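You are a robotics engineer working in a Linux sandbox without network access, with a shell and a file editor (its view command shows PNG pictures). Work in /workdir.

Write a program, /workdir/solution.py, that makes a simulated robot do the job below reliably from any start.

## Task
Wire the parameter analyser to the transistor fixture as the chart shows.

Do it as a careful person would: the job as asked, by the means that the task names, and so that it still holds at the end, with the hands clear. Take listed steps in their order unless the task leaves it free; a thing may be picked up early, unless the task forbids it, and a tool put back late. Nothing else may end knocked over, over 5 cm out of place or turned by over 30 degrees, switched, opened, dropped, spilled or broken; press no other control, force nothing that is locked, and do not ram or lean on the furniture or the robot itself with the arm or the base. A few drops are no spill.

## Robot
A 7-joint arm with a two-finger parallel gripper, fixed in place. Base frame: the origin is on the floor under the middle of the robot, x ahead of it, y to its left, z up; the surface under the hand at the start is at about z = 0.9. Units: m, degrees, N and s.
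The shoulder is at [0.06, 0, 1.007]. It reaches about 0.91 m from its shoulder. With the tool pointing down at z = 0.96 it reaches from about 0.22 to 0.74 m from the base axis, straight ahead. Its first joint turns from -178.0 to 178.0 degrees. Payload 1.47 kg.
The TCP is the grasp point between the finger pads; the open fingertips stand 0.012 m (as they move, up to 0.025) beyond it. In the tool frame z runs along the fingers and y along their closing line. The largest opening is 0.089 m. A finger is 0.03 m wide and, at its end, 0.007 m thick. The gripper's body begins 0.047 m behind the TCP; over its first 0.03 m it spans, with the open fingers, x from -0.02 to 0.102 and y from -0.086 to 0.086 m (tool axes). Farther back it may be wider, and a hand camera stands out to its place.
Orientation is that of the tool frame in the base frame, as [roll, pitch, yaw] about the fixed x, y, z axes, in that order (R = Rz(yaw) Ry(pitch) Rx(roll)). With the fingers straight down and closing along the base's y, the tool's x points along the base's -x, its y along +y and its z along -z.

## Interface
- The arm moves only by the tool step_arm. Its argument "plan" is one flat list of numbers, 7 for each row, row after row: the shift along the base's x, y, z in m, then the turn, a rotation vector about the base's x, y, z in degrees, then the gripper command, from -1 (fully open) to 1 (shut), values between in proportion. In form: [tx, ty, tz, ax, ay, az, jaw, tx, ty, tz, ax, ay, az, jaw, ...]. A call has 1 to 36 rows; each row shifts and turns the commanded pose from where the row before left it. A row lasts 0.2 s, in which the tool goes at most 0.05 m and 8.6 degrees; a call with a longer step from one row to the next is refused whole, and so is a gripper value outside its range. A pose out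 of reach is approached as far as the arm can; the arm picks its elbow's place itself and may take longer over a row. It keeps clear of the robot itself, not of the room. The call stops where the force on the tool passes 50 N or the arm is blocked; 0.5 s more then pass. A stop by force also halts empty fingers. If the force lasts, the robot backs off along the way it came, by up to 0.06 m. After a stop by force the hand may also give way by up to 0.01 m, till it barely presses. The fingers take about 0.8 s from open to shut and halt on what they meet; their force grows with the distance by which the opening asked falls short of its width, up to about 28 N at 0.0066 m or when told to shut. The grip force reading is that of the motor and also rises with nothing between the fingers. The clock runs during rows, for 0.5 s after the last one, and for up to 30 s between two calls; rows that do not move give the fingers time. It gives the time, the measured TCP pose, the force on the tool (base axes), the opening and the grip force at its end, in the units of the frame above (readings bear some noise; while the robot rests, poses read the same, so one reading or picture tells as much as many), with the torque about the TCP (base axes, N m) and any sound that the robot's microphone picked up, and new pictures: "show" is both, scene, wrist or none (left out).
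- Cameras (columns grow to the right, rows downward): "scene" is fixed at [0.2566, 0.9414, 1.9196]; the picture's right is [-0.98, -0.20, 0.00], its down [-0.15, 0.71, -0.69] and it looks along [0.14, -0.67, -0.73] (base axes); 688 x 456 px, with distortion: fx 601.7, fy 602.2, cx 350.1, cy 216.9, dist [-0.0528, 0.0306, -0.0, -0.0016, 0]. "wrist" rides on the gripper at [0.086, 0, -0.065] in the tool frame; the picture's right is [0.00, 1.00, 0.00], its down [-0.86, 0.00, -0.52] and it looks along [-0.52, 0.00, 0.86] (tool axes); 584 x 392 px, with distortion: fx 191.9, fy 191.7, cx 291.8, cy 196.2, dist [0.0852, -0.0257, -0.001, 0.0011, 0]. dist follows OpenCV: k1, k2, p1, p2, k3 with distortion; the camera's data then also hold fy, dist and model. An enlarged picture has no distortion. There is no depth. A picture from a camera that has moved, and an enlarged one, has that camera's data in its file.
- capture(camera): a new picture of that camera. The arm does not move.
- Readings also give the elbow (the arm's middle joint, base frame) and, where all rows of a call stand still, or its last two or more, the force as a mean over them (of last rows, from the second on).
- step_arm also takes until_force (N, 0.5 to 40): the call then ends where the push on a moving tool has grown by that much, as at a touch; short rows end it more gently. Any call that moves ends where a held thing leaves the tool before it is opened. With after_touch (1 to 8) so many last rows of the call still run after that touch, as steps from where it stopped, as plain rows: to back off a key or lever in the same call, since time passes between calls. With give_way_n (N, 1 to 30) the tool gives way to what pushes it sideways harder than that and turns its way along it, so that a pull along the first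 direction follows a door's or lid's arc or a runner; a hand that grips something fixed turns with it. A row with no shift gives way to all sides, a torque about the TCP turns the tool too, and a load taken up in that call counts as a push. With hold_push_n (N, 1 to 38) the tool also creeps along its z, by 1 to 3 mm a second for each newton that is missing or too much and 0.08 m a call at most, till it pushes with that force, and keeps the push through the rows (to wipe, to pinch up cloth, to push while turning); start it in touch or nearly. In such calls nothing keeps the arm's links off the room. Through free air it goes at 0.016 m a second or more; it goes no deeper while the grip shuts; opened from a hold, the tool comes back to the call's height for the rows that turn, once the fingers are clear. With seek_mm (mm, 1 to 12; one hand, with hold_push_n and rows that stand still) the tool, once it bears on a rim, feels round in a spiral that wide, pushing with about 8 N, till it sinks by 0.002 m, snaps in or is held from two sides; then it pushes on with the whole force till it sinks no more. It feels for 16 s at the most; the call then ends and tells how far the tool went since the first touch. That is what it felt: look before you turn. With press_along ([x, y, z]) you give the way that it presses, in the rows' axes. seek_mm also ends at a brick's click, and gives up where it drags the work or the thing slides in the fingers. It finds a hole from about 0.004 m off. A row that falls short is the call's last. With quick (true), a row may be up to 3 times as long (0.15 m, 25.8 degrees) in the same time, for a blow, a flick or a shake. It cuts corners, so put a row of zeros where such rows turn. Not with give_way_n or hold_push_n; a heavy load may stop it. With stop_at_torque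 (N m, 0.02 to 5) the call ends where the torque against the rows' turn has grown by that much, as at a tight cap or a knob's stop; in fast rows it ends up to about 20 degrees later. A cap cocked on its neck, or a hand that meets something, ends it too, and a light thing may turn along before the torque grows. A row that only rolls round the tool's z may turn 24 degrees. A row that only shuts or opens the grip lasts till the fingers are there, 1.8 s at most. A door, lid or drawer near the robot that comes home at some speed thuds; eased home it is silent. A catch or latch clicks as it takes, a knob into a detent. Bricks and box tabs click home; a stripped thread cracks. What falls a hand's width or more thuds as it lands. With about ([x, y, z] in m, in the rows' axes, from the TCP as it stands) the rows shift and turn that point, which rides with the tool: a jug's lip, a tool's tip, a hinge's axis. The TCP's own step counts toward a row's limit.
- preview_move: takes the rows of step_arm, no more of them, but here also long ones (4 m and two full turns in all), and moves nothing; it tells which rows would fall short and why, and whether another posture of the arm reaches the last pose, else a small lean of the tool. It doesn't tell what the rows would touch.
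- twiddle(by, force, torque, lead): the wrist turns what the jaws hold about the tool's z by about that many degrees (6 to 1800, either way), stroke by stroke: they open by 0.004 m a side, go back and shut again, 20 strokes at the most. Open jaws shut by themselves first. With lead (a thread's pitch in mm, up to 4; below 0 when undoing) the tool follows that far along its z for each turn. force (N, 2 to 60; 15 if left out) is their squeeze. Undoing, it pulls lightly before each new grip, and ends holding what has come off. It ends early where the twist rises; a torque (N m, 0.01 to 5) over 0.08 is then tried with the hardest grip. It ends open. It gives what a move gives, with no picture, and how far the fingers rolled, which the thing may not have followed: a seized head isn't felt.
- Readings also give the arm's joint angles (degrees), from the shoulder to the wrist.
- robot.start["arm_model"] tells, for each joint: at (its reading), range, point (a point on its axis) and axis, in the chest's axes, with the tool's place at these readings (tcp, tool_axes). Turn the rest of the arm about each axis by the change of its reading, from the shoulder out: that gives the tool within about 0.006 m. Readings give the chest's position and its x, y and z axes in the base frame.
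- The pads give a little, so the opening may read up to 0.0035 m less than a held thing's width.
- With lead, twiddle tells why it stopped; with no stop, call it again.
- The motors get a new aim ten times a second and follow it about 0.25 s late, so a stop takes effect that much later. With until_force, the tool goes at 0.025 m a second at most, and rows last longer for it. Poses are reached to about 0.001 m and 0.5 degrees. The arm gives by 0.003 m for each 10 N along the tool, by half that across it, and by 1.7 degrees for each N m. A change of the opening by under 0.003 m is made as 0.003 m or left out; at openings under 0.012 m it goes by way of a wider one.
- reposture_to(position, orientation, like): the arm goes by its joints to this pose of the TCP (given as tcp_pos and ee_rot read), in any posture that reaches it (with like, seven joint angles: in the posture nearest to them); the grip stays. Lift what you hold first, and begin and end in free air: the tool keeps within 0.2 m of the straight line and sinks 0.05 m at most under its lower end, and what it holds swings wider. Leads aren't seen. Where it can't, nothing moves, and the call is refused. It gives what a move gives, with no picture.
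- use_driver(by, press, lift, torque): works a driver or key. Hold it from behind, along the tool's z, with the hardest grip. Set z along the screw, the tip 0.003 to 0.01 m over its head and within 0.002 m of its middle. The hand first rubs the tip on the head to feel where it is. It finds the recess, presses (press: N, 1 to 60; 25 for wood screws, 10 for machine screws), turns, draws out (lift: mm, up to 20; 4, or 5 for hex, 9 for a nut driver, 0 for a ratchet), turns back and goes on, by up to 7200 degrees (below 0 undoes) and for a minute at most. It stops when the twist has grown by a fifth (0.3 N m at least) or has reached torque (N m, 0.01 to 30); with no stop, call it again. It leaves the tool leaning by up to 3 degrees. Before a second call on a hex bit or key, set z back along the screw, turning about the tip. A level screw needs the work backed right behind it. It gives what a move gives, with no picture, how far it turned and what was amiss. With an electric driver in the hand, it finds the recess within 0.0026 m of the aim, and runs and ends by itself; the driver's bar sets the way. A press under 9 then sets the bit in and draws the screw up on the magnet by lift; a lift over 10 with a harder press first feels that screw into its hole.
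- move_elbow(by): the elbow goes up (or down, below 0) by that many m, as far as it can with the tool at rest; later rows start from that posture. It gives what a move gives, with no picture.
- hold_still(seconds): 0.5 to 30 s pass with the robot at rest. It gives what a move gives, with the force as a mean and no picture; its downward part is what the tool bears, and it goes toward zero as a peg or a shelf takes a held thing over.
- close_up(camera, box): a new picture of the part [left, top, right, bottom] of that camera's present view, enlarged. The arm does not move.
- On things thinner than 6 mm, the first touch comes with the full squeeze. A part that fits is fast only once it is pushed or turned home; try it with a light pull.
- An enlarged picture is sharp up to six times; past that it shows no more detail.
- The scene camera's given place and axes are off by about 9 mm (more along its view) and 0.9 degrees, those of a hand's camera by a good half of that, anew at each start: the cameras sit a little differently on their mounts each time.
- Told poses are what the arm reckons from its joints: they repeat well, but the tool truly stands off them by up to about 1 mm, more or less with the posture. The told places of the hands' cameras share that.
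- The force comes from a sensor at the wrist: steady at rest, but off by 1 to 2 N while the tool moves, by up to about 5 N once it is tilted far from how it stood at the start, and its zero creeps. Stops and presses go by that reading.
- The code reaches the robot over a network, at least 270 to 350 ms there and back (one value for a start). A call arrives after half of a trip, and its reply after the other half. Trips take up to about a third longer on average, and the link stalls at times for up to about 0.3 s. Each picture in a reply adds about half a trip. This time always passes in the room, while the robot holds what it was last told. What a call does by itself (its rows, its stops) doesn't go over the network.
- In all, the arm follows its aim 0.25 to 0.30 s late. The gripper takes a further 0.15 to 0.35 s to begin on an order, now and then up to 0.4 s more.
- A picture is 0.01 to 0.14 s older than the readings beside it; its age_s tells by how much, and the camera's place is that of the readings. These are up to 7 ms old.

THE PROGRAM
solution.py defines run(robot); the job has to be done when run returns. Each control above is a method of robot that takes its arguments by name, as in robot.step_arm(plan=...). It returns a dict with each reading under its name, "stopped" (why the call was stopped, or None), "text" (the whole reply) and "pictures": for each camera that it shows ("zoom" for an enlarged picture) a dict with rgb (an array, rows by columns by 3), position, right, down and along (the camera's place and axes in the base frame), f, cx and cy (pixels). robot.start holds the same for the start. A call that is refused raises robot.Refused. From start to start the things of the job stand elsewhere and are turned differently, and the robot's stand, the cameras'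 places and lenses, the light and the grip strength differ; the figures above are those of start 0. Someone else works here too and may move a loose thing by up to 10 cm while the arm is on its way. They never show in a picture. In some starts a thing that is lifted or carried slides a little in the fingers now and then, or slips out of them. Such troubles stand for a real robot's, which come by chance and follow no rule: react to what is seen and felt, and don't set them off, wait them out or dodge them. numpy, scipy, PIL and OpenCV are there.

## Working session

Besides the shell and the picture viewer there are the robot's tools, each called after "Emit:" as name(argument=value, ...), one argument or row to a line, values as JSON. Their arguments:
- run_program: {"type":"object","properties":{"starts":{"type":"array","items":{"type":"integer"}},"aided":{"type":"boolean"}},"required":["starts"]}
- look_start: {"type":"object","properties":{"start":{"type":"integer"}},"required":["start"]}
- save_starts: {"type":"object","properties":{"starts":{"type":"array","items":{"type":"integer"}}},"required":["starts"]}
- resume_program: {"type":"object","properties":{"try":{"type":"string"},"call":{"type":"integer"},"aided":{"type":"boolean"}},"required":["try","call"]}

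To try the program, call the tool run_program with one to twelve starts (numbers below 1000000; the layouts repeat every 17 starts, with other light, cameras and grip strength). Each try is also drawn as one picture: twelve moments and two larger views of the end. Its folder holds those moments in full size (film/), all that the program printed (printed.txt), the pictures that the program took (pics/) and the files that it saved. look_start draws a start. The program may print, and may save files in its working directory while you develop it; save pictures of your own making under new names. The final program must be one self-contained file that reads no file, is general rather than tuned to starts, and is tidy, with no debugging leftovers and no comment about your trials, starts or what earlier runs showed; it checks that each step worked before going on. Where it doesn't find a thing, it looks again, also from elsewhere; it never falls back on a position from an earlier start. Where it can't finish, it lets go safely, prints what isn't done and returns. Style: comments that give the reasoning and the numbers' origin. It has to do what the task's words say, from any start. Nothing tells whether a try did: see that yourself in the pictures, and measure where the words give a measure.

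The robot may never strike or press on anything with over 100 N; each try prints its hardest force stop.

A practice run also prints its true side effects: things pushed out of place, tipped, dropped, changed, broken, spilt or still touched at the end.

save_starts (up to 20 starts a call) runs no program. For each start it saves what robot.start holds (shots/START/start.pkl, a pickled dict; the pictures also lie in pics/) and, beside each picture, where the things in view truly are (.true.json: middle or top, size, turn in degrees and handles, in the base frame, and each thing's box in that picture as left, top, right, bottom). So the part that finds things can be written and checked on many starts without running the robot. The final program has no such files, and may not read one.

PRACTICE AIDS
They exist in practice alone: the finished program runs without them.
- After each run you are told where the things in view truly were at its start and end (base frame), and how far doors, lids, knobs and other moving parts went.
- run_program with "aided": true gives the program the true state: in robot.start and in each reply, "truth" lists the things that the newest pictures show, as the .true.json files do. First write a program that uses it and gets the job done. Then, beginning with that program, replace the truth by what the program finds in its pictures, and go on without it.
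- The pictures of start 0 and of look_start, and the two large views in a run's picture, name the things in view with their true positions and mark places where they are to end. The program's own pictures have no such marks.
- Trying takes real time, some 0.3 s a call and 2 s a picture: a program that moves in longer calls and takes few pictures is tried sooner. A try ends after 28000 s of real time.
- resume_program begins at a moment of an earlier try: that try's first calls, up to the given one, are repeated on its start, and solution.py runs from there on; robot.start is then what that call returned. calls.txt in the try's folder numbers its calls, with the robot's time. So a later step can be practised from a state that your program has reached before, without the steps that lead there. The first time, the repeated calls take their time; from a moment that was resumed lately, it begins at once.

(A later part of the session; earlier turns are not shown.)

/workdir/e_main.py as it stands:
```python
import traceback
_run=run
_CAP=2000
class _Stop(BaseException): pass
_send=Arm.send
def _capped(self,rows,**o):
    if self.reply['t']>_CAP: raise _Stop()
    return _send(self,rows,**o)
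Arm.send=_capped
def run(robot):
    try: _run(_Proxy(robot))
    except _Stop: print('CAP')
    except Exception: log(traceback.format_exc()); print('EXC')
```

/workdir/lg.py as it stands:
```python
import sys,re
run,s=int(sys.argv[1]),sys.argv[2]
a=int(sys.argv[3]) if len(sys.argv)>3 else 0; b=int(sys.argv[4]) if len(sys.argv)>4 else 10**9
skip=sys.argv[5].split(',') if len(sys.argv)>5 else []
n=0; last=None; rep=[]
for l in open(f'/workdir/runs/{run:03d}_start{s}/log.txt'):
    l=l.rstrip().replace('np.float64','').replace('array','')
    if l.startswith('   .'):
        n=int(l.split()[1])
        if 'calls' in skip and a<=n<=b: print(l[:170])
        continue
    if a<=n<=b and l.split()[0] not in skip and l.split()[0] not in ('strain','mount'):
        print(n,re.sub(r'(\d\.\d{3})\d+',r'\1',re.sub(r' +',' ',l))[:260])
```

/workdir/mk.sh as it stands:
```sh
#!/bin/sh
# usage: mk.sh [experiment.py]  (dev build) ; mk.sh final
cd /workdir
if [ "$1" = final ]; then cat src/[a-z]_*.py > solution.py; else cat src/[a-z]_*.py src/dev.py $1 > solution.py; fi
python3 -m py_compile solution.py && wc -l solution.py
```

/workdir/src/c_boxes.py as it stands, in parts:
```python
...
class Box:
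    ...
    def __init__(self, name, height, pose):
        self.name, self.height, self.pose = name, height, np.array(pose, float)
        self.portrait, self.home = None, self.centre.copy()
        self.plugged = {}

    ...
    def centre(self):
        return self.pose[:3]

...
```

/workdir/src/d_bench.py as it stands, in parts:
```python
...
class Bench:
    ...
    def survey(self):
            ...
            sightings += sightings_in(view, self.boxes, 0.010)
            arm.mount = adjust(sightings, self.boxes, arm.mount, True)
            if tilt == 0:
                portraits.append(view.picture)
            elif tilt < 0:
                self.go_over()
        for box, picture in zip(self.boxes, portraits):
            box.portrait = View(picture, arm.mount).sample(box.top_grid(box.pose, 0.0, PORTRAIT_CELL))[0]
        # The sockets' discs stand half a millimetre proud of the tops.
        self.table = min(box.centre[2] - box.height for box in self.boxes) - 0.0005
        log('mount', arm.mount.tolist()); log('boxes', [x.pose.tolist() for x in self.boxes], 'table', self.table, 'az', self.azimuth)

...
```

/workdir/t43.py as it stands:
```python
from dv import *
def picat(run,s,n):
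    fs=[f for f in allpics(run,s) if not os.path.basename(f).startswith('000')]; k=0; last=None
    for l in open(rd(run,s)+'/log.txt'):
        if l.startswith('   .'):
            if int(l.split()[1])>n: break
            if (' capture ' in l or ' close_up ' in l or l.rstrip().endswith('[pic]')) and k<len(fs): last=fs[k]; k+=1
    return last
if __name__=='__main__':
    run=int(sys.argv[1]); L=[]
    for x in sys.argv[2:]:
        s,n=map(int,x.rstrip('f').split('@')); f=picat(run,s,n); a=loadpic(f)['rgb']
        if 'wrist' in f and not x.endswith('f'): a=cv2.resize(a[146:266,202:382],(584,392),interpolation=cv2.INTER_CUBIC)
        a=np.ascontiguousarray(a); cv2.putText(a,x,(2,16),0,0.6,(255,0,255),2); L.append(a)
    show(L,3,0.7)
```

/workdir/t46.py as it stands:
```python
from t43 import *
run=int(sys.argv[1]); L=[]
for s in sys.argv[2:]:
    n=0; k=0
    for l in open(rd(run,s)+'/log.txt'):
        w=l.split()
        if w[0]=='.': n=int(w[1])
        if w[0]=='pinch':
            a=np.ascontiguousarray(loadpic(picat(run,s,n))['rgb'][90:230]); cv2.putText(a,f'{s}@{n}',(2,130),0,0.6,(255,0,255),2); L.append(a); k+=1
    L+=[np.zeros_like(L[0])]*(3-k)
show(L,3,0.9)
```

Emit:
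run_program(
  starts=[68,72,78,79,82],
)

```text
start 68: the program ran to its end; ended at 106 s after 56 calls; force stops 0; side effects: none; picture: runs/040_start68/film.png
truly, at the start (base frame, m): red lead middle [0.335, -0.083, 0.902]; red plug middle [0.328, 0.249, 0.906], turned 1.0 degrees; red plug middle [0.341, -0.415, 0.906], turned -179.0 degrees; orange lead middle [0.477, -0.117, 0.902]; orange plug middle [0.453, 0.214, 0.906], turned 4.0 degrees; orange plug middle [0.498, -0.449, 0.906], turned -176.0 degrees; blue lead middle [0.288, -0.068, 0.902]; blue plug middle [0.29, 0.264, 0.906], turned -1.0 degrees; blue plug middle [0.283, -0.4, 0.906], turned 179.0 degrees; green lead middle [0.396, 0.072, 0.903]; green plug middle [0.355, 0.392, 0.906], turned -11.0 degrees; green plug middle [0.422, -0.252, 0.906], turned -174.0 degrees; yellow lead middle [0.56, 0.053, 0.903]; yellow plug middle [0.582, 0.384, 0.906], turned -3.0 degrees; yellow plug middle [0.546, -0.277, 0.906], turned -178.0 degrees; black lead middle [0.384, -0.002, 0.902]
truly, at the end (base frame, m): red lead middle [0.335, -0.083, 0.902]; red plug middle [0.328, 0.249, 0.906], turned 1.0 degrees; red plug middle [0.341, -0.415, 0.906], turned -179.0 degrees; orange lead middle [0.477, -0.117, 0.902]; orange plug middle [0.453, 0.214, 0.906], turned 4.0 degrees; orange plug middle [0.498, -0.449, 0.906], turned -176.0 degrees; blue lead middle [0.288, -0.068, 0.902]; blue plug middle [0.29, 0.264, 0.906], turned -1.0 degrees; blue plug middle [0.283, -0.4, 0.906], turned 179.0 degrees; green lead middle [0.396, 0.072, 0.903]; green plug middle [0.355, 0.392, 0.906], turned -11.0 degrees; green plug middle [0.422, -0.252, 0.906], turned -174.0 degrees;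 yellow lead middle [0.565, 0.06, 0.903]; yellow plug middle [0.584, 0.389, 0.906], turned 7.0 degrees; yellow plug middle [0.546, -0.271, 0.906], turned 179.0 degrees; black lead middle [0.384, -0.002, 0.902]

start 72: the program ran to its end; ended at 82 s after 42 calls; force stops 0; side effects: none; picture: runs/040_start72/film.png
truly, at the start (base frame, m): red lead middle [0.411, 0.132, 0.902]; red plug middle [0.429, 0.464, 0.906], turned -1.0 degrees; red plug middle [0.391, -0.199, 0.906], turned 178.0 degrees; orange lead middle [0.546, 0.149, 0.903]; orange plug middle [0.573, 0.478, 0.906], turned -6.0 degrees; orange plug middle [0.503, -0.178, 0.906], turned 173.0 degrees; blue lead middle [0.344, 0.029, 0.902]; blue plug middle [0.322, 0.357, 0.906], turned 5.0 degrees; blue plug middle [0.372, -0.294, 0.906], turned 170.0 degrees; green lead middle [0.528, -0.016, 0.902]; green plug middle [0.522, 0.315, 0.906], turned 1.0 degrees; green plug middle [0.534, -0.348, 0.906], turned -179.0 degrees; yellow lead middle [0.598, 0.155, 0.902]; yellow plug middle [0.632, 0.485, 0.906], turned -5.0 degrees; yellow plug middle [0.57, -0.175, 0.906], turned 174.0 degrees; black lead middle [0.374, 0.042, 0.903]
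truly, at the end (base frame, m): red lead middle [0.411, 0.132, 0.902]; red plug middle [0.429, 0.464, 0.906], turned -1.0 degrees; red plug middle [0.391, -0.199, 0.906], turned 178.0 degrees; orange lead middle [0.546, 0.149, 0.903]; orange plug middle [0.573, 0.478, 0.906], turned -6.0 degrees; orange plug middle [0.503, -0.178, 0.906], turned 173.0 degrees; blue lead middle [0.344, 0.029, 0.902]; blue plug middle [0.322, 0.357, 0.906], turned 5.0 degrees; blue plug middle [0.372, -0.294, 0.906], turned 170.0 degrees; green lead middle [0.528, -0.016, 0.902]; green plug middle [0.522, 0.315, 0.906], turned 1.0 degrees; green plug middle [0.534, -0.348, 0.906], turned -179.0 degrees; yellow lead middle [0.599, 0.156, 0.902]; yellow plug middle [0.632, 0.487, 0.906], turned -2.0 degrees; yellow plug middle [0.57, -0.175, 0.906], turned 175.0 degrees; black lead middle [0.374, 0.042, 0.903]

start 78: the program ran to its end; ended at 75 s after 42 calls; force stops 0; side effects: none; picture: runs/040_start78/film.png
truly, at the start (base frame, m): red lead middle [0.317, 0.044, 0.903]; red plug middle [0.28, 0.374, 0.906], turned 6.0 degrees; red plug middle [0.351, -0.286, 0.906], turned -176.0 degrees; orange lead middle [0.435, -0.097, 0.902]; orange plug middle [0.441, 0.234, 0.906], turned -1.0 degrees; orange plug middle [0.425, -0.429, 0.906], turned 179.0 degrees; blue lead middle [0.331, -0.005, 0.902]; blue plug middle [0.342, 0.315, 0.906], turned 4.0 degrees; blue plug middle [0.307, -0.322, 0.906], turned -172.0 degrees; green lead middle [0.408, 0.008, 0.903]; green plug middle [0.406, 0.339, 0.906], turned 2.0 degrees; green plug middle [0.373, -0.322, 0.907], turned 168.0 degrees; yellow lead middle [0.597, -0.082, 0.902]; yellow plug middle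 [0.541, 0.245, 0.906], turned 10.0 degrees; yellow plug middle [0.656, -0.409, 0.907], turned -170.0 degrees; black lead middle [0.384, -0.097, 0.902]
truly, at the end (base frame, m): red lead middle [0.317, 0.044, 0.903]; red plug middle [0.28, 0.374, 0.906], turned 6.0 degrees; red plug middle [0.351, -0.286, 0.906], turned -176.0 degrees; orange lead middle [0.435, -0.097, 0.902]; orange plug middle [0.441, 0.234, 0.906], turned -1.0 degrees; orange plug middle [0.425, -0.429, 0.906], turned 179.0 degrees; blue lead middle [0.331, -0.005, 0.902]; blue plug middle [0.342, 0.315, 0.906], turned 4.0 degrees; blue plug middle [0.307, -0.322, 0.906], turned -172.0 degrees; green lead middle [0.408, 0.008, 0.903]; green plug middle [0.406, 0.339, 0.906], turned 2.0 degrees; green plug middle [0.373, -0.322, 0.907], turned 168.0 degrees; yellow lead middle [0.597, -0.082, 0.902]; yellow plug middle [0.541, 0.245, 0.906], turned 10.0 degrees; yellow plug middle [0.656, -0.409, 0.907], turned -170.0 degrees; black lead middle [0.384, -0.097, 0.902]

start 79: the program ran to its end; ended at 81 s after 42 calls; force stops 0; side effects: none; picture: runs/040_start79/film.png
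truly, at the start (base frame, m): red lead middle [0.374, 0.103, 0.902]; red plug middle [0.386, 0.435, 0.906], turned -2.0 degrees; red plug middle [0.363, -0.229, 0.906], turned 178.0 degrees; orange lead middle [0.499, -0.031, 0.902]; orange plug middle [0.494, 0.298, 0.906], turned -7.0 degrees; orange plug middle [0.503, -0.363, 0.906], turned -179.0 degrees; blue lead middle [0.332, 0.026, 0.902]; blue plug middle [0.329, 0.358, 0.906], turned 0.0 degrees; blue plug middle [0.332, -0.306, 0.906], turned -180.0 degrees; green lead middle [0.489, 0.059, 0.904]; green plug middle [0.477, 0.387, 0.906], turned 0.0 degrees; green plug middle [0.477, -0.269, 0.906], turned 180.0 degrees; yellow lead middle [0.631, -0.056, 0.902]; yellow plug middle [0.597, 0.274, 0.906], turned 6.0 degrees; yellow plug middle [0.668, -0.386, 0.906], turned -174.0 degrees; black lead middle [0.481, 0.111, 0.904]
truly, at the end (base frame, m): red lead middle [0.374, 0.103, 0.902]; red plug middle [0.386, 0.435, 0.906], turned -2.0 degrees; red plug middle [0.363, -0.229, 0.906], turned 178.0 degrees; orange lead middle [0.499, -0.031, 0.902]; orange plug middle [0.494, 0.298, 0.906], turned -7.0 degrees; orange plug middle [0.503, -0.363, 0.906], turned -179.0 degrees; blue lead middle [0.332, 0.026, 0.902]; blue plug middle [0.329, 0.358, 0.906], turned 0.0 degrees; blue plug middle [0.332, -0.306, 0.906], turned -180.0 degrees; green lead middle [0.489, 0.059, 0.904]; green plug middle [0.477, 0.387, 0.906], turned 0.0 degrees; green plug middle [0.477, -0.269, 0.906], turned 180.0 degrees; yellow lead middle [0.631, -0.056, 0.902]; yellow plug middle [0.597, 0.274, 0.906], turned 6.0 degrees; yellow plug middle [0.668, -0.386, 0.906], turned -174.0 degrees; black lead middle [0.481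, 0.111, 0.904]

start 82: the program ran to its end; ended at 79 s after 42 calls; force stops 0; side effects: none; picture: runs/040_start82/film.png
truly, at the start (base frame, m): red lead middle [0.38, 0.038, 0.902]; red plug middle [0.385, 0.371, 0.906], turned -1.0 degrees; red plug middle [0.376, -0.293, 0.906], turned 179.0 degrees; orange lead middle [0.501, -0.05, 0.902]; orange plug middle [0.517, 0.281, 0.906], turned -4.0 degrees; orange plug middle [0.483, -0.382, 0.906], turned 177.0 degrees; blue lead middle [0.347, -0.003, 0.902]; blue plug middle [0.346, 0.329, 0.906], turned 0.0 degrees; blue plug middle [0.344, -0.335, 0.906], turned 180.0 degrees; green lead middle [0.487, 0.116, 0.902]; green plug middle [0.521, 0.446, 0.906], turned -4.0 degrees; green plug middle [0.453, -0.214, 0.906], turned 174.0 degrees; yellow lead middle [0.65, -0.013, 0.902]; yellow plug middle [0.596, 0.314, 0.906], turned 10.0 degrees; yellow plug middle [0.706, -0.341, 0.908], turned -171.0 degrees; black lead middle [0.464, 0.043, 0.902]
truly, at the end (base frame, m): red lead middle [0.38, 0.038, 0.902]; red plug middle [0.385, 0.371, 0.906], turned -1.0 degrees; red plug middle [0.376, -0.293, 0.906], turned 179.0 degrees; orange lead middle [0.501, -0.05, 0.902]; orange plug middle [0.517, 0.281, 0.906], turned -4.0 degrees; orange plug middle [0.483, -0.382, 0.906], turned 177.0 degrees; blue lead middle [0.347, -0.003, 0.902]; blue plug middle [0.346, 0.329, 0.906], turned 0.0 degrees; blue plug middle [0.344, -0.335, 0.906], turned 180.0 degrees; green lead middle [0.487, 0.116, 0.902]; green plug middle [0.521, 0.446, 0.906], turned -4.0 degrees; green plug middle [0.453, -0.214, 0.906], turned 174.0 degrees; yellow lead middle [0.651, -0.013, 0.902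]; yellow plug middle [0.596, 0.314, 0.906], turned 9.0 degrees; yellow plug middle [0.706, -0.341, 0.908], turned -171.0 degrees; black lead middle [0.464, 0.043, 0.902]
```

```bash
cd /workdir && for s in 68 72 78 79 82; do echo == $s; python3 lg.py 40 $s 0 1000 boxes,rough| cut -c1-160; done; python3 t46.py 40 68 72 78 79 82
```

```text
== 68
17 home [0.621 0.13 0.982] [0.624 0.129 0.971]
20 touching analyser yellow 0.105 [0.108 0.004 ]
20 pinch 1.0
24 nudged 1.0 [-18.5 -0.3 2.8] [-0.007 0.003 -0.002]
30 measured analyser [ 0.634 0.136 0.971 -4.849 -0.002] 0.926
37 touching analyser yellow 0.032 [0.147 0.115]
37 pinch 1.0
41 nudged 1.0 [-19.3 1.3 6.8] [-0.007 0.008 0.003 ]
47 measured analyser [ 0.645 0.138 0.971 -9.499 -0.002] 0.972
51 pinch False
== 72
17 home [0.675 0.233 0.970] [0.675 0.230 0.971]
20 touching analyser yellow 0.029 [0.130 0.101]
20 pinch 1.0
24 nudged 1.0 [-21.3 -0.6 6.7] [-0.010 0.006 0.004]
30 measured analyser [ 0.685 0.235 0.971 -4.648 -0.002] 0.981
37 pinch 0
== 78
17 home [0.632 0.126 0.960] [0.625 0.130 0.971]
20 touching analyser yellow 0.028 [-0.042 -0.069]
20 pinch -1.0
24 nudged -1.0 [-20.6 1. 4.7] [-0.006 -0.000 0.000]
30 measured analyser [ 0.636 0.124 0.971 5.094 -0.001] 0.959
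37 pinch 0
== 79
17 home [0.68 0.184 0.984] [0.675 0.181 0.970]
20 touching analyser yellow 0.059 [-0.088 -0.147]
20 pinch -1.0
24 nudged -1.0 [-0.5 0.2 0.1] [-0.021 0.001 -0.000]
30 measured analyser [ 0.679 0.179 0.971 1.944 -0.002] 0.982
37 pinch 0
== 82
17 home [0.674 0.180 0.972] [0.676 0.180 0.971]
20 touching analyser yellow 0.065 [ 0.031 -0.033]
20 pinch -1.0
24 nudged -1.0 [-20.8 -0.5 4.7] [-0.006 0.000 -0. ]
30 measured analyser [0.688 0.174 0.971 5.266 0.000] 0.953
37 pinch 0
saved (640, 1584, 3)
```

View /workdir/v/a.png

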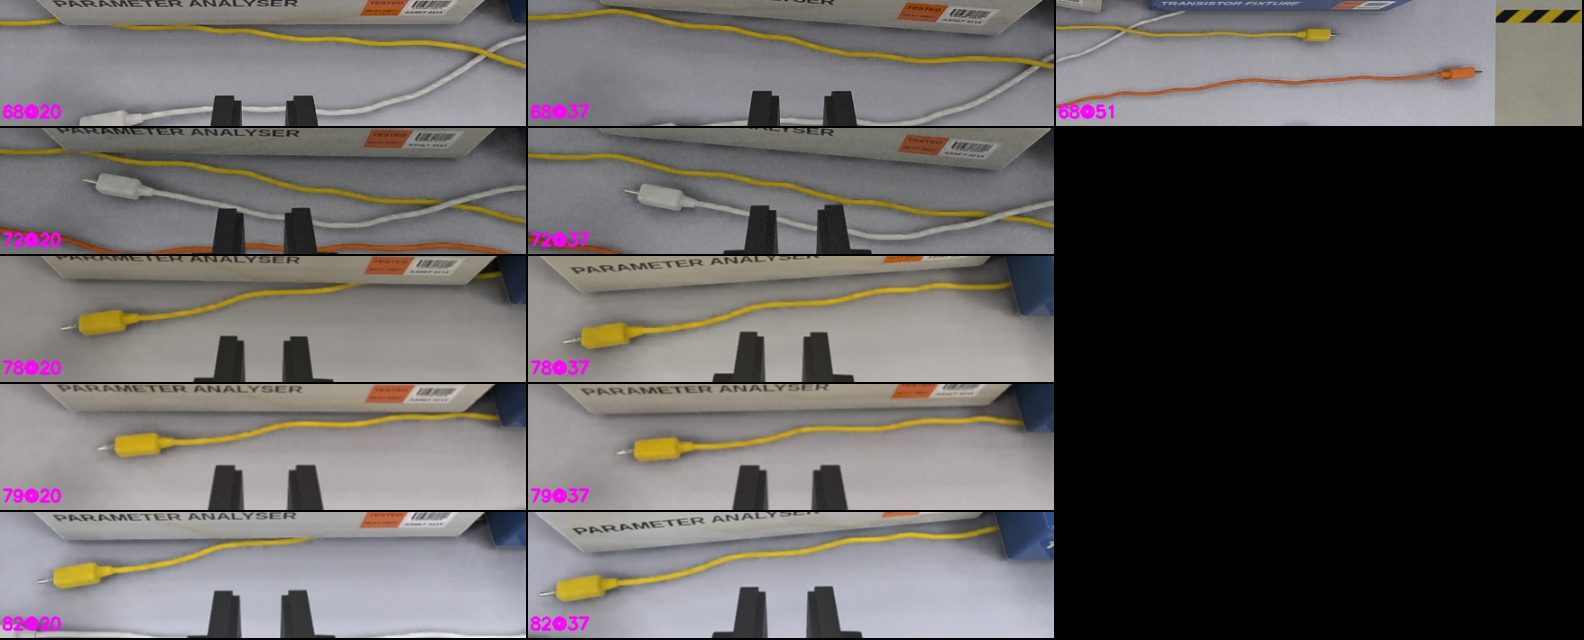

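```bash
cd /workdir && python3 - <<'EOF'
def sub(path, old, new, count=1):
    s=open(path).read()
    assert s.count(old)>=1, (path, old[:60])
    open(path,'w').write(s.replace(old,new,count))
sub('src/c_boxes.py','''        self.portrait, self.home = None, self.centre.copy()
''','''        # A picture of its top and its place as first found, and the colour in each of its sockets.
        self.portrait = self.home = None
''')
sub('src/d_bench.py','''        # The sockets' discs stand''','''            box.home = box.centre.copy()
        # The sockets' discs stand''')
EOF
sed -i 's/_CAP=2000/_CAP=2400/' e_main.py; ./mk.sh e_main.py; cp -r src bak/src_041
```

```text
1925 solution.py
```

Emit:
run_program(
  starts=[85,86,89,91,92,94,95,96,97,99,100,101],
)

```text
start 85: the program ran to its end; ended at 1819 s after 992 calls; force stops 0; side effects: none; picture: runs/041_start85/film.png
truly, at the start (base frame, m): red lead middle [0.335, -0.083, 0.902]; red plug middle [0.328, 0.249, 0.906], turned 1.0 degrees; red plug middle [0.341, -0.415, 0.906], turned -179.0 degrees; orange lead middle [0.477, -0.117, 0.902]; orange plug middle [0.453, 0.214, 0.906], turned 4.0 degrees; orange plug middle [0.498, -0.448, 0.906], turned -176.0 degrees; blue lead middle [0.288, -0.068, 0.902]; blue plug middle [0.29, 0.265, 0.906], turned -1.0 degrees; blue plug middle [0.283, -0.399, 0.906], turned 179.0 degrees; green lead middle [0.396, 0.073, 0.903]; green plug middle [0.355, 0.392, 0.906], turned -11.0 degrees; green plug middle [0.422, -0.252, 0.906], turned -174.0 degrees; yellow lead middle [0.56, 0.053, 0.903]; yellow plug middle [0.582, 0.384, 0.906], turned -3.0 degrees; yellow plug middle [0.546, -0.276, 0.906], turned -178.0 degrees; black lead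 middle [0.384, -0.002, 0.902]
truly, at the end (base frame, m): red lead middle [0.601, 0.053, 0.979]; red plug middle [0.666, 0.252, 0.983], turned 61.0 degrees; red plug middle [0.644, -0.172, 0.968], turned 107.0 degrees; orange lead middle [0.616, 0.032, 0.961]; orange plug middle [0.66, 0.214, 0.983], turned -35.0 degrees; orange plug middle [0.649, -0.096, 0.969], turned 108.0 degrees; blue lead middle [0.623, -0.043, 0.97]; blue plug middle [0.653, 0.177, 0.983], turned 51.0 degrees; blue plug middle [0.641, -0.21, 0.968], turned 126.0 degrees; green lead middle [0.588, -0.02, 0.971]; green plug middle [0.647, 0.139, 0.983], turned 57.0 degrees; green plug middle [0.646, -0.134, 0.969], turned 110.0 degrees; yellow lead middle [0.617, -0.093, 0.968]; yellow plug middle [0.641, 0.102, 0.984], turned 53.0 degrees; yellow plug middle [0.637, -0.286, 0.968], turned 110.0 degrees; black lead middle [0.593, -0.13, 0.967]
All seven leads are wired as the chart shows.

start 86: the program ran to its end; ended at 1322 s after 670 calls; force stops 0; side effects: none; picture: runs/041_start86/film.png
truly, at the start (base frame, m): red lead middle [0.335, -0.086, 0.902]; red plug middle [0.334, 0.246, 0.906], turned 0.0 degrees; red plug middle [0.335, -0.418, 0.906], turned -180.0 degrees; orange lead middle [0.545, 0.034, 0.902]; orange plug middle [0.536, 0.366, 0.906], turned 1.0 degrees; orange plug middle [0.55, -0.298, 0.906], turned -179.0 degrees; blue lead middle [0.289, 0.002, 0.902]; blue plug middle [0.299, 0.334, 0.906], turned -2.0 degrees; blue plug middle [0.276, -0.33, 0.906], turned 178.0 degrees; green lead middle [0.382, 0.056, 0.903]; green plug middle [0.396, 0.386, 0.906], turned -4.0 degrees; green plug middle [0.358, -0.274, 0.906],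 turned 174.0 degrees; yellow lead middle [0.523, -0.065, 0.902]; yellow plug middle [0.524, 0.267, 0.906], turned 0.0 degrees; yellow plug middle [0.524, -0.397, 0.906], turned -180.0 degrees; black lead middle [0.402, -0.087, 0.902]
truly, at the end (base frame, m): red lead middle [0.565, 0.044, 0.973]; red plug middle [0.625, 0.244, 0.984], turned 69.0 degrees; red plug middle [0.625, -0.172, 0.968], turned 111.0 degrees; orange lead middle [0.569, 0.029, 0.962]; orange plug middle [0.625, 0.206, 0.983], turned 71.0 degrees; orange plug middle [0.625, -0.096, 0.968], turned 116.0 degrees; blue lead middle [0.556, -0.031, 0.97]; blue plug middle [0.625, 0.168, 0.983], turned 70.0 degrees; blue plug middle [0.625, -0.21, 0.968], turned 110.0 degrees; green lead middle [0.542, -0.014, 0.953]; green plug middle [0.625, 0.13, 0.983], turned 64.0 degrees; green plug middle [0.625, -0.134, 0.968], turned 115.0 degrees; yellow lead middle [0.561, -0.077, 0.952]; yellow plug middle [0.625, 0.092, 0.984], turned 62.0 degrees; yellow plug middle [0.625, -0.286, 0.968], turned 116.0 degrees; black lead middle [0.566, -0.135, 0.972]
All seven leads are wired as the chart shows.

start 89: the program ran to its end; ended at 1555 s after 786 calls; force stops 0; side effects: none; picture: runs/041_start89/film.png
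truly, at the start (base frame, m): red lead middle [0.411, 0.132, 0.902]; red plug middle [0.429, 0.464, 0.906], turned -1.0 degrees; red plug middle [0.39, -0.199, 0.906], turned 178.0 degrees; orange lead middle [0.546, 0.149, 0.903]; orange plug middle [0.573, 0.478, 0.906], turned -6.0 degrees; orange plug middle [0.503, -0.178, 0.906], turned 173.0 degrees; blue lead middle [0.344, 0.029, 0.902]; blue plug middle [0.322, 0.357, 0.906], turned 5.0 degrees; blue plug middle [0.372, -0.294, 0.906], turned 170.0 degrees; green lead middle [0.528, -0.017, 0.902]; green plug middle [0.522, 0.315, 0.906], turned 1.0 degrees; green plug middle [0.534, -0.348, 0.906], turned -179.0 degrees; yellow lead middle [0.599, 0.155, 0.902]; yellow plug middle [0.632, 0.485, 0.906], turned -5.0 degrees; yellow plug middle [0.57, -0.175, 0.906], turned 174.0 degrees; black lead middle [0.374, 0.042, 0.903]
truly, at the end (base frame, m): red lead middle [0.623, 0.142, 0.971]; red plug middle [0.695, 0.348, 0.983], turned 62.0 degrees; red plug middle [0.67, -0.081, 0.968], turned 114.0 degrees; orange lead middle [0.617, 0.186, 0.962]; orange plug middle [0.692, 0.31, 0.983], turned 61.0 degrees; orange plug middle [0.668, -0.005, 0.968], turned 120.0 degrees; blue lead middle [0.627, 0.097, 0.98]; blue plug middle [0.689, 0.272, 0.983], turned 65.0 degrees; blue plug middle [0.671, -0.119, 0.968], turned 111.0 degrees; green lead middle [0.6, 0.073, 0.966]; green plug middle [0.686, 0.234, 0.983], turned -119.0 degrees; green plug middle [0.669, -0.043, 0.968], turned 118.0 degrees; yellow lead middle [0.659, 0.024, 0.987]; yellow plug middle [0.683, 0.197, 0.983], turned 64.0 degrees; yellow plug middle [0.673, -0.195, 0.969], turned 114.0 degrees; black lead middle [0.609, -0.037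, 0.97]
All seven leads are wired as the chart shows.

start 91: the program ran to its end; ended at 1416 s after 724 calls; force stops 0; side effects: none; picture: runs/041_start91/film.png
truly, at the start (base frame, m): red lead middle [0.23, 0.327, 0.902]; red plug middle [-0.004, 0.563, 0.906], turned 45.0 degrees; red plug middle [0.463, 0.092, 0.906], turned -135.0 degrees; orange lead middle [0.393, 0.333, 0.902]; orange plug middle [0.158, 0.568, 0.906], turned 52.0 degrees; orange plug middle [0.625, 0.096, 0.906], turned -134.0 degrees; blue lead middle [0.236, 0.242, 0.902]; blue plug middle [0.01, 0.485, 0.906], turned 43.0 degrees; blue plug middle [0.46, -0.003, 0.906], turned -137.0 degrees; green lead middle [0.313, 0.37, 0.903]; green plug middle [0.08, 0.606, 0.907], turned 47.0 degrees; green plug middle [0.539, 0.127, 0.906], turned -137.0 degrees; yellow lead middle [0.4, 0.417, 0.902]; yellow plug middle [0.168, 0.655, 0.906], turned 44.0 degrees; yellow plug middle [0.634, 0.181, 0.906], turned -136.0 degrees; black lead middle [0.244, 0.414, 0.902]
truly, at the end (base frame, m): red lead middle [0.377, 0.501, 0.968]; red plug middle [0.27, 0.685, 0.984], turned 114.0 degrees; red plug middle [0.56, 0.375, 0.968], turned 155.0 degrees; orange lead middle [0.395, 0.504, 0.955]; orange plug middle [0.296, 0.659, 0.984], turned 19.0 degrees; orange plug middle [0.507, 0.429, 0.969], turned 155.0 degrees; blue lead middle [0.409, 0.479, 0.973]; blue plug middle [0.323, 0.631, 0.984], turned 115.0 degrees; blue plug middle [0.586, 0.348, 0.969], turned 155.0 degrees; green lead middle [0.378, 0.474, 0.957]; green plug middle [0.35, 0.605, 0.983], turned 112.0 degrees; green plug middle [0.533, 0.402, 0.968], turned 158.0 degrees; yellow lead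 middle [0.485, 0.406, 0.959]; yellow plug middle [0.377, 0.578, 0.984], turned 115.0 degrees; yellow plug middle [0.64, 0.293, 0.969], turned 157.0 degrees; black lead middle [0.505, 0.387, 0.972]
All seven leads are wired as the chart shows.

start 92: the program ran to its end; ended at 1380 s after 750 calls; force stops 0; side effects: none; picture: runs/041_start92/film.png
truly, at the start (base frame, m): red lead middle [0.401, -0.018, 0.902]; red plug middle [0.408, 0.314, 0.906], turned -1.0 degrees; red plug middle [0.395, -0.35, 0.906], turned 179.0 degrees; orange lead middle [0.477, -0.001, 0.905]; orange plug middle [0.494, 0.32, 0.906], turned -22.0 degrees; orange plug middle [0.462, -0.327, 0.906], turned -178.0 degrees; blue lead middle [0.354, 0.055, 0.903]; blue plug middle [0.365, 0.386, 0.908], turned 4.0 degrees; blue plug middle [0.341, -0.276, 0.906], turned 179.0 degrees; green lead middle [0.496, 0.104, 0.903]; green plug middle [0.512, 0.433, 0.906], turned 1.0 degrees; green plug middle [0.488, -0.226, 0.906], turned -178.0 degrees; yellow lead middle [0.58, 0.066, 0.902]; yellow plug middle [0.576, 0.398, 0.906], turned 1.0 degrees; yellow plug middle [0.587, -0.266, 0.906], turned -179.0 degrees; black lead middle [0.355, 0.129, 0.903]
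truly, at the end (base frame, m): red lead middle [0.604, 0.128, 0.97]; red plug middle [0.675, 0.344, 0.983], turned 67.0 degrees; red plug middle [0.671, -0.08, 0.968], turned 117.0 degrees; orange lead middle [0.593, 0.131, 0.959]; orange plug middle [0.675, 0.306, 0.983], turned -113.0 degrees; orange plug middle [0.67, -0.004, 0.968], turned 115.0 degrees; blue lead middle [0.625, 0.091, 0.986]; blue plug middle [0.675, 0.268, 0.983], turned 70.0 degrees; blue plug middle [0.672, -0.118, 0.969], turned 111.0 degrees; green lead middle [0.593, 0.099, 0.951]; green plug middle [0.675, 0.23, 0.983], turned 62.0 degrees; green plug middle [0.671, -0.042, 0.968], turned 112.0 degrees; yellow lead middle [0.643, -0.012, 0.963]; yellow plug middle [0.675, 0.192, 0.983], turned 66.0 degrees; yellow plug middle [0.673, -0.194, 0.969], turned 117.0 degrees; black lead middle [0.61, -0.037, 0.976]
All seven leads are wired as the chart shows.

start 94: the program ran to its end; ended at 1335 s after 695 calls; force stops 0; side effects: none; picture: runs/041_start94/film.png
truly, at the start (base frame, m): red lead middle [0.404, -0.11, 0.903]; red plug middle [0.39, 0.217, 0.906], turned -7.0 degrees; red plug middle [0.415, -0.438, 0.906], turned -169.0 degrees; orange lead middle [0.469, 0.076, 0.902]; orange plug middle [0.468, 0.408, 0.906], turned 0.0 degrees; orange plug middle [0.468, -0.256, 0.906], turned 180.0 degrees; blue lead middle [0.285, -0.101, 0.902]; blue plug middle [0.282, 0.231, 0.906], turned 0.0 degrees; blue plug middle [0.286, -0.433, 0.906], turned -180.0 degrees; green lead middle [0.383, -0.004, 0.904]; green plug middle [0.334, 0.324, 0.906], turned 9.0 degrees; green plug middle [0.429, -0.333, 0.906], turned -175.0 degrees; yellow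 lead middle [0.538, 0.015, 0.902]; yellow plug middle [0.541, 0.347, 0.906], turned 0.0 degrees; yellow plug middle [0.538, -0.317, 0.906], turned 180.0 degrees; black lead middle [0.397, 0.022, 0.902]
truly, at the end (base frame, m): red lead middle [0.572, 0.045, 0.969]; red plug middle [0.625, 0.244, 0.983], turned 66.0 degrees; red plug middle [0.625, -0.172, 0.969], turned 113.0 degrees; orange lead middle [0.579, 0.051, 0.957]; orange plug middle [0.625, 0.206, 0.983], turned 67.0 degrees; orange plug middle [0.625, -0.096, 0.968], turned 106.0 degrees; blue lead middle [0.563, -0.015, 0.965]; blue plug middle [0.625, 0.168, 0.983], turned 70.0 degrees; blue plug middle [0.625, -0.21, 0.969], turned 111.0 degrees; green lead middle [0.549, -0.008, 0.953]; green plug middle [0.625, 0.13, 0.984], turned 65.0 degrees; green plug middle [0.625, -0.134, 0.968], turned 114.0 degrees; yellow lead middle [0.595, -0.1, 0.964]; yellow plug middle [0.625, 0.092, 0.984], turned 68.0 degrees; yellow plug middle [0.625, -0.286, 0.968], turned 116.0 degrees; black lead middle [0.573, -0.137, 0.965]
All seven leads are wired as the chart shows.

start 95: the program ran to its end; ended at 1649 s after 890 calls; force stops 0; side effects: none; picture: runs/041_start95/film.png
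truly, at the start (base frame, m): red lead middle [0.317, 0.044, 0.903]; red plug middle [0.28, 0.374, 0.906], turned 6.0 degrees; red plug middle [0.351, -0.286, 0.906], turned -176.0 degrees; orange lead middle [0.435, -0.097, 0.902]; orange plug middle [0.441, 0.234, 0.906], turned -1.0 degrees; orange plug middle [0.425, -0.429, 0.906], turned 179.0 degrees; blue lead middle [0.331, -0.005, 0.902]; blue plug middle [0.342, 0.315, 0.906], turned 4.0 degrees; blue plug middle [0.307, -0.322, 0.906], turned -172.0 degrees; green lead middle [0.408, 0.008, 0.903]; green plug middle [0.406, 0.339, 0.906], turned 2.0 degrees; green plug middle [0.373, -0.322, 0.907], turned 168.0 degrees; yellow lead middle [0.597, -0.082, 0.902]; yellow plug middle [0.541, 0.245, 0.906], turned 10.0 degrees; yellow plug middle [0.656, -0.409, 0.907], turned -170.0 degrees; black lead middle [0.384, -0.097, 0.902]
truly, at the end (base frame, m): red lead middle [0.565, 0.035, 0.951]; red plug middle [0.626, 0.238, 0.983], turned 71.0 degrees; red plug middle [0.632, -0.157, 0.968], turned 111.0 degrees; orange lead middle [0.563, 0.063, 0.962]; orange plug middle [0.63, 0.2, 0.983], turned 71.0 degrees; orange plug middle [0.639, -0.081, 0.968], turned 112.0 degrees; blue lead middle [0.59, -0.026, 0.965]; blue plug middle [0.633, 0.163, 0.983], turned 74.0 degrees; blue plug middle [0.629, -0.194, 0.968], turned 117.0 degrees; green lead middle [0.561, 0.037, 0.965]; green plug middle [0.637, 0.125, 0.983], turned 74.0 degrees; green plug middle [0.636, -0.119, 0.968], turned 108.0 degrees; yellow lead middle [0.573, -0.061, 0.956]; yellow plug middle [0.64, 0.087, 0.983], turned 71.0 degrees; yellow plug middle [0.622, -0.27, 0.968], turned -164.0 degrees; black lead middle [0.578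, -0.137, 0.97]
All seven leads are wired as the chart shows.

start 96: the program ran to its end; ended at 2192 s after 1309 calls; force stops 2, the hardest at 50 N; side effects: none; picture: runs/041_start96/film.png
truly, at the start (base frame, m): red lead middle [0.374, 0.103, 0.902]; red plug middle [0.386, 0.435, 0.906], turned -2.0 degrees; red plug middle [0.363, -0.229, 0.906], turned 178.0 degrees; orange lead middle [0.499, -0.031, 0.902]; orange plug middle [0.494, 0.298, 0.906], turned -7.0 degrees; orange plug middle [0.503, -0.363, 0.906], turned -179.0 degrees; blue lead middle [0.332, 0.026, 0.902]; blue plug middle [0.329, 0.358, 0.906], turned 0.0 degrees; blue plug middle [0.332, -0.306, 0.906], turned -180.0 degrees; green lead middle [0.489, 0.059, 0.904]; green plug middle [0.477, 0.387, 0.906], turned 0.0 degrees; green plug middle [0.477, -0.269, 0.906], turned 180.0 degrees; yellow lead middle [0.631, -0.056, 0.902]; yellow plug middle [0.597, 0.274, 0.906], turned 6.0 degrees; yellow plug middle [0.668, -0.386, 0.906], turned -174.0 degrees; black lead middle [0.481, 0.111, 0.904]
truly, at the end (base frame, m): red lead middle [0.626, 0.094, 0.977]; red plug middle [0.676, 0.292, 0.983], turned 73.0 degrees; red plug middle [0.671, -0.107, 0.969], turned 114.0 degrees; orange lead middle [0.593, 0.117, 0.957]; orange plug middle [0.677, 0.254, 0.983], turned 71.0 degrees; orange plug middle [0.665, -0.031, 0.968], turned -155.0 degrees; blue lead middle [0.623, 0.012, 0.964]; blue plug middle [0.68, 0.216, 0.983], turned 64.0 degrees; blue plug middle [0.673, -0.145, 0.969], turned 132.0 degrees; green lead middle [0.625, 0.009, 0.972]; green plug middle [0.681, 0.178, 0.983], turned 64.0 degrees; green plug middle [0.668, -0.069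, 0.968], turned 115.0 degrees; yellow lead middle [0.626, -0.032, 0.96]; yellow plug middle [0.683, 0.14, 0.983], turned 60.0 degrees; yellow plug middle [0.679, -0.22, 0.969], turned 121.0 degrees; black lead middle [0.614, -0.081, 0.97]
All seven leads are wired as the chart shows.

start 97: the program ran to its end; ended at 1551 s after 827 calls; force stops 0; side effects: none; picture: runs/041_start97/film.png
truly, at the start (base frame, m): red lead middle [0.286, 0.089, 0.902]; red plug middle [0.302, 0.42, 0.906], turned 0.0 degrees; red plug middle [0.273, -0.242, 0.906], turned 178.0 degrees; orange lead middle [0.446, 0.013, 0.903]; orange plug middle [0.456, 0.338, 0.906], turned 11.0 degrees; orange plug middle [0.447, -0.313, 0.906], turned 177.0 degrees; blue lead middle [0.28, 0.07, 0.903]; blue plug middle [0.27, 0.398, 0.906], turned -11.0 degrees; blue plug middle [0.303, -0.26, 0.906], turned -177.0 degrees; green lead middle [0.379, 0.112, 0.902]; green plug middle [0.349, 0.44, 0.906], turned 12.0 degrees; green plug middle [0.397, -0.219, 0.906], turned -176.0 degrees; yellow lead middle [0.512, 0.101, 0.902]; yellow plug middle [0.505, 0.433, 0.906], turned 1.0 degrees; yellow plug middle [0.521, -0.231, 0.906], turned -179.0 degrees; black lead middle [0.369, -0.064, 0.902]
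truly, at the end (base frame, m): red lead middle [0.563, 0.112, 0.972]; red plug middle [0.625, 0.294, 0.984], turned 64.0 degrees; red plug middle [0.615, -0.098, 0.969], turned 112.0 degrees; orange lead middle [0.544, 0.149, 0.955]; orange plug middle [0.624, 0.256, 0.983], turned 63.0 degrees; orange plug middle [0.614, -0.022, 0.969], turned 123.0 degrees; blue lead middle [0.548, 0.032, 0.958]; blue plug middle [0.624, 0.218, 0.984], turned 62.0 degrees; blue plug middle [0.615, -0.136, 0.968], turned 112.0 degrees; green lead middle [0.546, 0.053, 0.958]; green plug middle [0.624, 0.18, 0.983], turned 57.0 degrees; green plug middle [0.615, -0.06, 0.969], turned 120.0 degrees; yellow lead middle [0.579, -0.042, 0.96]; yellow plug middle [0.624, 0.142, 0.983], turned 58.0 degrees; yellow plug middle [0.616, -0.212, 0.968], turned 121.0 degrees; black lead middle [0.547, -0.063, 0.955]
All seven leads are wired as the chart shows.

start 99: the program ran to its end; ended at 1613 s after 882 calls; force stops 0; side effects: none; picture: runs/041_start99/film.png
truly, at the start (base frame, m): red lead middle [0.38, 0.039, 0.902]; red plug middle [0.384, 0.371, 0.906], turned -1.0 degrees; red plug middle [0.376, -0.293, 0.906], turned 179.0 degrees; orange lead middle [0.501, -0.05, 0.902]; orange plug middle [0.517, 0.281, 0.906], turned -4.0 degrees; orange plug middle [0.483, -0.382, 0.906], turned 177.0 degrees; blue lead middle [0.347, -0.003, 0.902]; blue plug middle [0.346, 0.329, 0.906], turned 0.0 degrees; blue plug middle [0.344, -0.335, 0.906], turned 180.0 degrees; green lead middle [0.487, 0.116, 0.902]; green plug middle [0.521, 0.447, 0.906], turned -4.0 degrees; green plug middle [0.453, -0.214, 0.906], turned 174.0 degrees; yellow lead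 middle [0.65, -0.013, 0.902]; yellow plug middle [0.596, 0.314, 0.906], turned 10.0 degrees; black lead middle [0.464, 0.044, 0.902]; black plug middle [0.505, 0.373, 0.906], turned -6.0 degrees
truly, at the end (base frame, m): red lead middle [0.632, 0.105, 0.975]; red plug middle [0.676, 0.287, 0.983], turned 73.0 degrees; red plug middle [0.668, -0.107, 0.969], turned 123.0 degrees; orange lead middle [0.637, 0.068, 0.973]; orange plug middle [0.68, 0.249, 0.984], turned -19.0 degrees; orange plug middle [0.651, -0.034, 0.97], turned 122.0 degrees; blue lead middle [0.63, 0.012, 0.964]; blue plug middle [0.683, 0.212, 0.984], turned 72.0 degrees; blue plug middle [0.677, -0.144, 0.969], turned 136.0 degrees; green lead middle [0.618, 0.023, 0.963]; green plug middle [0.687, 0.174, 0.985], turned 70.0 degrees; green plug middle [0.66, -0.07, 0.968], turned 125.0 degrees; yellow lead middle [0.63, -0.04, 0.96]; yellow plug middle [0.69, 0.136, 0.983], turned 68.0 degrees; yellow plug middle [0.694, -0.218, 0.968], turned 128.0 degrees; black lead middle [0.628, -0.091, 0.971]
All seven leads are wired as the chart shows.

start 100: the program ran to its end; ended at 1715 s after 926 calls; force stops 0; side effects: none; picture: runs/041_start100/film.png
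truly, at the start (base frame, m): red lead middle [0.379, -0.091, 0.902]; red plug middle [0.384, 0.241, 0.906], turned -1.0 degrees; red plug middle [0.374, -0.423, 0.906], turned 179.0 degrees; orange lead middle [0.501, -0.15, 0.902]; orange plug middle [0.517, 0.181, 0.906], turned -4.0 degrees; orange plug middle [0.472, -0.48, 0.906], turned 174.0 degrees; blue lead middle [0.442, -0.002, 0.902]; blue plug middle [0.415, 0.328, 0.906], turned 8.0 degrees; blue plug middle [0.399, -0.325, 0.907], turned 157.0 degrees; green lead middle [0.497, -0.072, 0.903]; green plug middle [0.491, 0.26, 0.906], turned 0.0 degrees; green plug middle [0.5, -0.402, 0.906], turned 168.0 degrees; yellow lead middle [0.587, -0.105, 0.902]; yellow plug middle [0.593, 0.227, 0.906], turned -1.0 degrees; yellow plug middle [0.584, -0.437, 0.906], turned 179.0 degrees; black lead middle [0.412, -0.123, 0.902]
truly, at the end (base frame, m): red lead middle [0.619, 0.007, 0.973]; red plug middle [0.675, 0.194, 0.983], turned 70.0 degrees; red plug middle [0.664, -0.209, 0.969], turned 108.0 degrees; orange lead middle [0.633, 0.007, 0.975]; orange plug middle [0.665, -0.133, 0.968], turned -29.0 degrees; orange plug middle [0.675, 0.156, 0.984], turned 157.0 degrees; blue lead middle [0.608, -0.071, 0.961]; blue plug middle [0.675, 0.118, 0.983], turned 67.0 degrees; blue plug middle [0.663, -0.247, 0.969], turned 110.0 degrees; green lead middle [0.591, -0.05, 0.952]; green plug middle [0.675, 0.08, 0.983], turned 64.0 degrees; green plug middle [0.665, -0.171, 0.968], turned 114.0 degrees; yellow lead middle [0.636, -0.147, 0.964]; yellow plug middle [0.675, 0.042, 0.984], turned 63.0 degrees; yellow plug middle [0.661, -0.323, 0.968], turned 115.0 degrees; black lead middle [0.607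, -0.169, 0.972]
All seven leads are wired as the chart shows.

start 101: the program ran to its end; ended at 1485 s after 790 calls; force stops 0; side effects: none; picture: runs/041_start101/film.png
truly, at the start (base frame, m): red lead middle [0.388, 0.074, 0.902]; red plug middle [0.389, 0.406, 0.906], turned 0.0 degrees; red plug middle [0.388, -0.258, 0.906], turned 180.0 degrees; orange lead middle [0.535, 0.1, 0.902]; orange plug middle [0.582, 0.429, 0.906], turned -8.0 degrees; orange plug middle [0.486, -0.228, 0.906], turned 173.0 degrees; blue lead middle [0.358, -0.051, 0.902]; blue plug middle [0.337, 0.28, 0.906], turned 3.0 degrees; blue plug middle [0.377, -0.383, 0.906], turned -177.0 degrees; green lead middle [0.489, 0.02, 0.902]; green plug middle [0.505, 0.352, 0.906], turned -3.0 degrees; green plug middle [0.475, -0.312, 0.906], turned 179.0 degrees; yellow lead middle [0.584, -0.002, 0.902]; yellow plug middle [0.585, 0.329, 0.906], turned -1.0 degrees; yellow plug middle [0.585, -0.333, 0.906], turned -180.0 degrees; black lead middle [0.439, 0.023, 0.902]
truly, at the end (base frame, m): red lead middle [0.62, 0.107, 0.976]; red plug middle [0.675, 0.294, 0.983], turned 69.0 degrees; red plug middle [0.681, -0.105, 0.969], turned 108.0 degrees; orange lead middle [0.612, 0.134, 0.966]; orange plug middle [0.675, 0.256, 0.983], turned 66.0 degrees; orange plug middle [0.684, -0.029, 0.968], turned 115.0 degrees; blue lead middle [0.647, 0.002, 0.973]; blue plug middle [0.675, 0.218, 0.984], turned 70.0 degrees; blue plug middle [0.68, -0.143, 0.968], turned 126.0 degrees; green lead middle [0.59, 0.045, 0.962]; green plug middle [0.675, 0.18, 0.984], turned 156.0 degrees; green plug middle [0.683, -0.067, 0.968], turned 112.0 degrees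; yellow lead middle [0.639, -0.048, 0.969]; yellow plug middle [0.675, 0.142, 0.984], turned 63.0 degrees; yellow plug middle [0.677, -0.219, 0.968], turned 115.0 degrees; black lead middle [0.608, -0.079, 0.967]
All seven leads are wired as the chart shows.
```

```bash
cd /workdir && python3 sm.py 41
```

```text
85 : Ma(0.636,0.137,-5) Ma(0.648,0.140,-10) |. | bluF3@79 s Mf(0.657,-0.218,4) Mf(0.657,-0.218,4) | slide@170 Mf(0.611,-0.209,-2) Mf(0.611,-0.209,-2),199 Mf(0.642,-0.210,-4) | bluA2@231 reloc,252 reloc,273 |. | yelF5@350 reloc,369 s s | whiA6@446 reloc,465 |. | oraF0@544 s |. | greA3@642 s s |... | redF2@839 s | redA0@894 s s INSPECT 

86 : | oraF0@53 reloc,72 reloc,91 |............. INSPECT 

89 : Ma(0.685,0.235,-5) | whiA6@70 reloc,89 reloc,108 s |. | yelA4@208 reloc,227 s |........ | blaF6@612 s | bluF3@669 s |. INSPECT 

91 : | yelA4@55 reloc,74 |...... | greA3@359 s s |.... | bluF3@604 reloc,623 |. INSPECT 

92 : | yelA4@53 reloc,72 s |.. | whiF4@212 s | greA3@271 s | greF1@329 s |.. | redF2@471 s |..... INSPECT 

94 : | yelA4@53 reloc,72 reloc,91 |. | whiA6@171 s |........... INSPECT 

95 : Ma(0.637,0.125,5) |. | bluF3@62 Mf(0.673,-0.212,10) Mf(0.673,-0.212,10) | slide@149 Mf(0.600,-0.195,-5) Mf(0.600,-0.195,-5),182 Mf(0.630,-0.194,-5) |... | yelA4@333 reloc,352 reloc,371 | yelF5@411 m m s |... | oraA1@608 reloc,627 s |. | greA3@726 s |.. INSPECT 

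96 : Ma(0.681,0.177,3) |. | bluF3@75 Mf(0.716,-0.132,-3) Mf(0.716,-0.132,-3) the fixture did not tip | slide@150 Mf(0.652,-0.142,0),178 Mf(0.677,-0.146,2) |. | yelF5@251 reloc,270 reloc,290 |. | whiA6@371 s |.... | greF1@587 s | oraF0@644 s s s W m m m m m m s s s W m m m m m m m m m missed,951 Mf(0.673,-0.146,4) reloc,974 m m m m m m m m m missed,1105 reloc,1124 |... INSPECT 

97 : |. | yelF5@95 reloc,115 | oraF0@153 s |........ | redA0@531 s | whiA6@588 s s s W m m m m m m | whiF4@754 Ma(0.624,0.179,-1) INSPECT 

99 : Ma(0.687,0.173,5) |. | bluF3@62 Mf(0.728,-0.138,13) Mf(0.728,-0.138,13) | slide@157 Mf(0.650,-0.141,11),188 Mf(0.677,-0.144,13) |. | yelA4@256 reloc,275 reloc,294 s |.... | greF1@523 s |. | oraA1@624 s | redF2@684 m |... INSPECT 

100 : | yelA4@53 reloc,72 reloc,91 | yelF5@129 s |.... | oraF0@352 s s s W m m m m m m m m m missed,536 Mf(0.662,-0.247,-2) | oraA1@581 reloc,603 reloc,622 |...... INSPECT 

101 : |. | bluF3@45 Mf(0.687,-0.147,-2) Mf(0.687,-0.147,-2) | slide@117 Mf(0.654,-0.141,-2),140 Mf(0.681,-0.142,-2) Mf(0.682,-0.142,-2) |. | whiA6@214 reloc,233 |....... | blaA5@571 s |.. | redA0@709 s INSPECT 
```

```bash
cd /workdir && grep -n "force" runs/041_start96/log.txt | grep -v "grown\|touch" | head -8 | cut -c1-260; grep -c "" runs/041_start96/log.txt; ls runs/041_start96 | head -20
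```

```text
60:   . 45 step 83.2 [0.6013, 0.0549, 0.9668] F [-5.1, -0.3, 2.4] w 0.0116 q [16, -1, -10, 130, -7, 22, 12] stopped in row 10: the force on the tool passed its limit at stops so far: 1, the hardest at 50 N 
77:   . 58 step 107.0 [0.612, 0.0575, 0.9677] F [-4.4, -0.7, 1.7] w 0.012 q [16, 0, -10, 128, -7, 22, 11] stopped in row 14: the force on the tool passed its limit at stops so far: 2, the hardest at 50 N 
116:   . 85 step 155.6 [0.3327, -0.2859, 0.9277] F [-0.3, 0.1, 0.9] w 0.0216 q [10, -26, -36, 155, -81, 59, 120] stopped in row 9: the force on the tool changed by as much a stops so far: 2, the hardest at 50 N 
131:   . 97 step 186.9 [0.6608, -0.1508, 1.0028] F [-0.3, -0.2, 0.9] w 0.0127 q [97, -22, -111, 114, 9, 26, 131] stopped in row 7: the force on the tool changed by as much a stops so far: 2, the hardest at 50 N 
137:   . 102 step 192.7 [0.6439, -0.1504, 0.9985] F [1.0, 0.5, -0.3] w 0.0127 q [91, -20, -105, 117, 12, 25, 128] stopped in row 6: the force on the tool changed by as much a stops so far: 2, the hardest at 50 N 
304:   . 218 step 372.1 [0.3654, 0.301, 0.9282] F [-0.4, -0.3, 1.3] w 0.022 q [14, 0, 8, 132, 54, 69, -129] stopped in row 9: the force on the tool changed by as much a stops so far: 2, the hardest at 50 N 
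319:   . 230 step 402.3 [0.673, 0.2239, 1.0171] F [-0.1, -0.2, 0.5] w 0.0132 q [11, 16, 16, 100, -49, 43, -105] stopped in row 8: the force on the tool changed by as much a stops so far: 2, the hardest at 50 N 
325:   . 235 step 408.4 [0.6546, 0.2233, 1.0131] F [0.2, 0.2, -0.2] w 0.0132 q [11, 13, 17, 104, -49, 42, -104] stopped in row 6: the force on the tool changed by as much a stops so far: 2, the hardest at 50 N 
1636
calls.txt
film
film.png
log.txt
pics
printed.txt
solution.py
```

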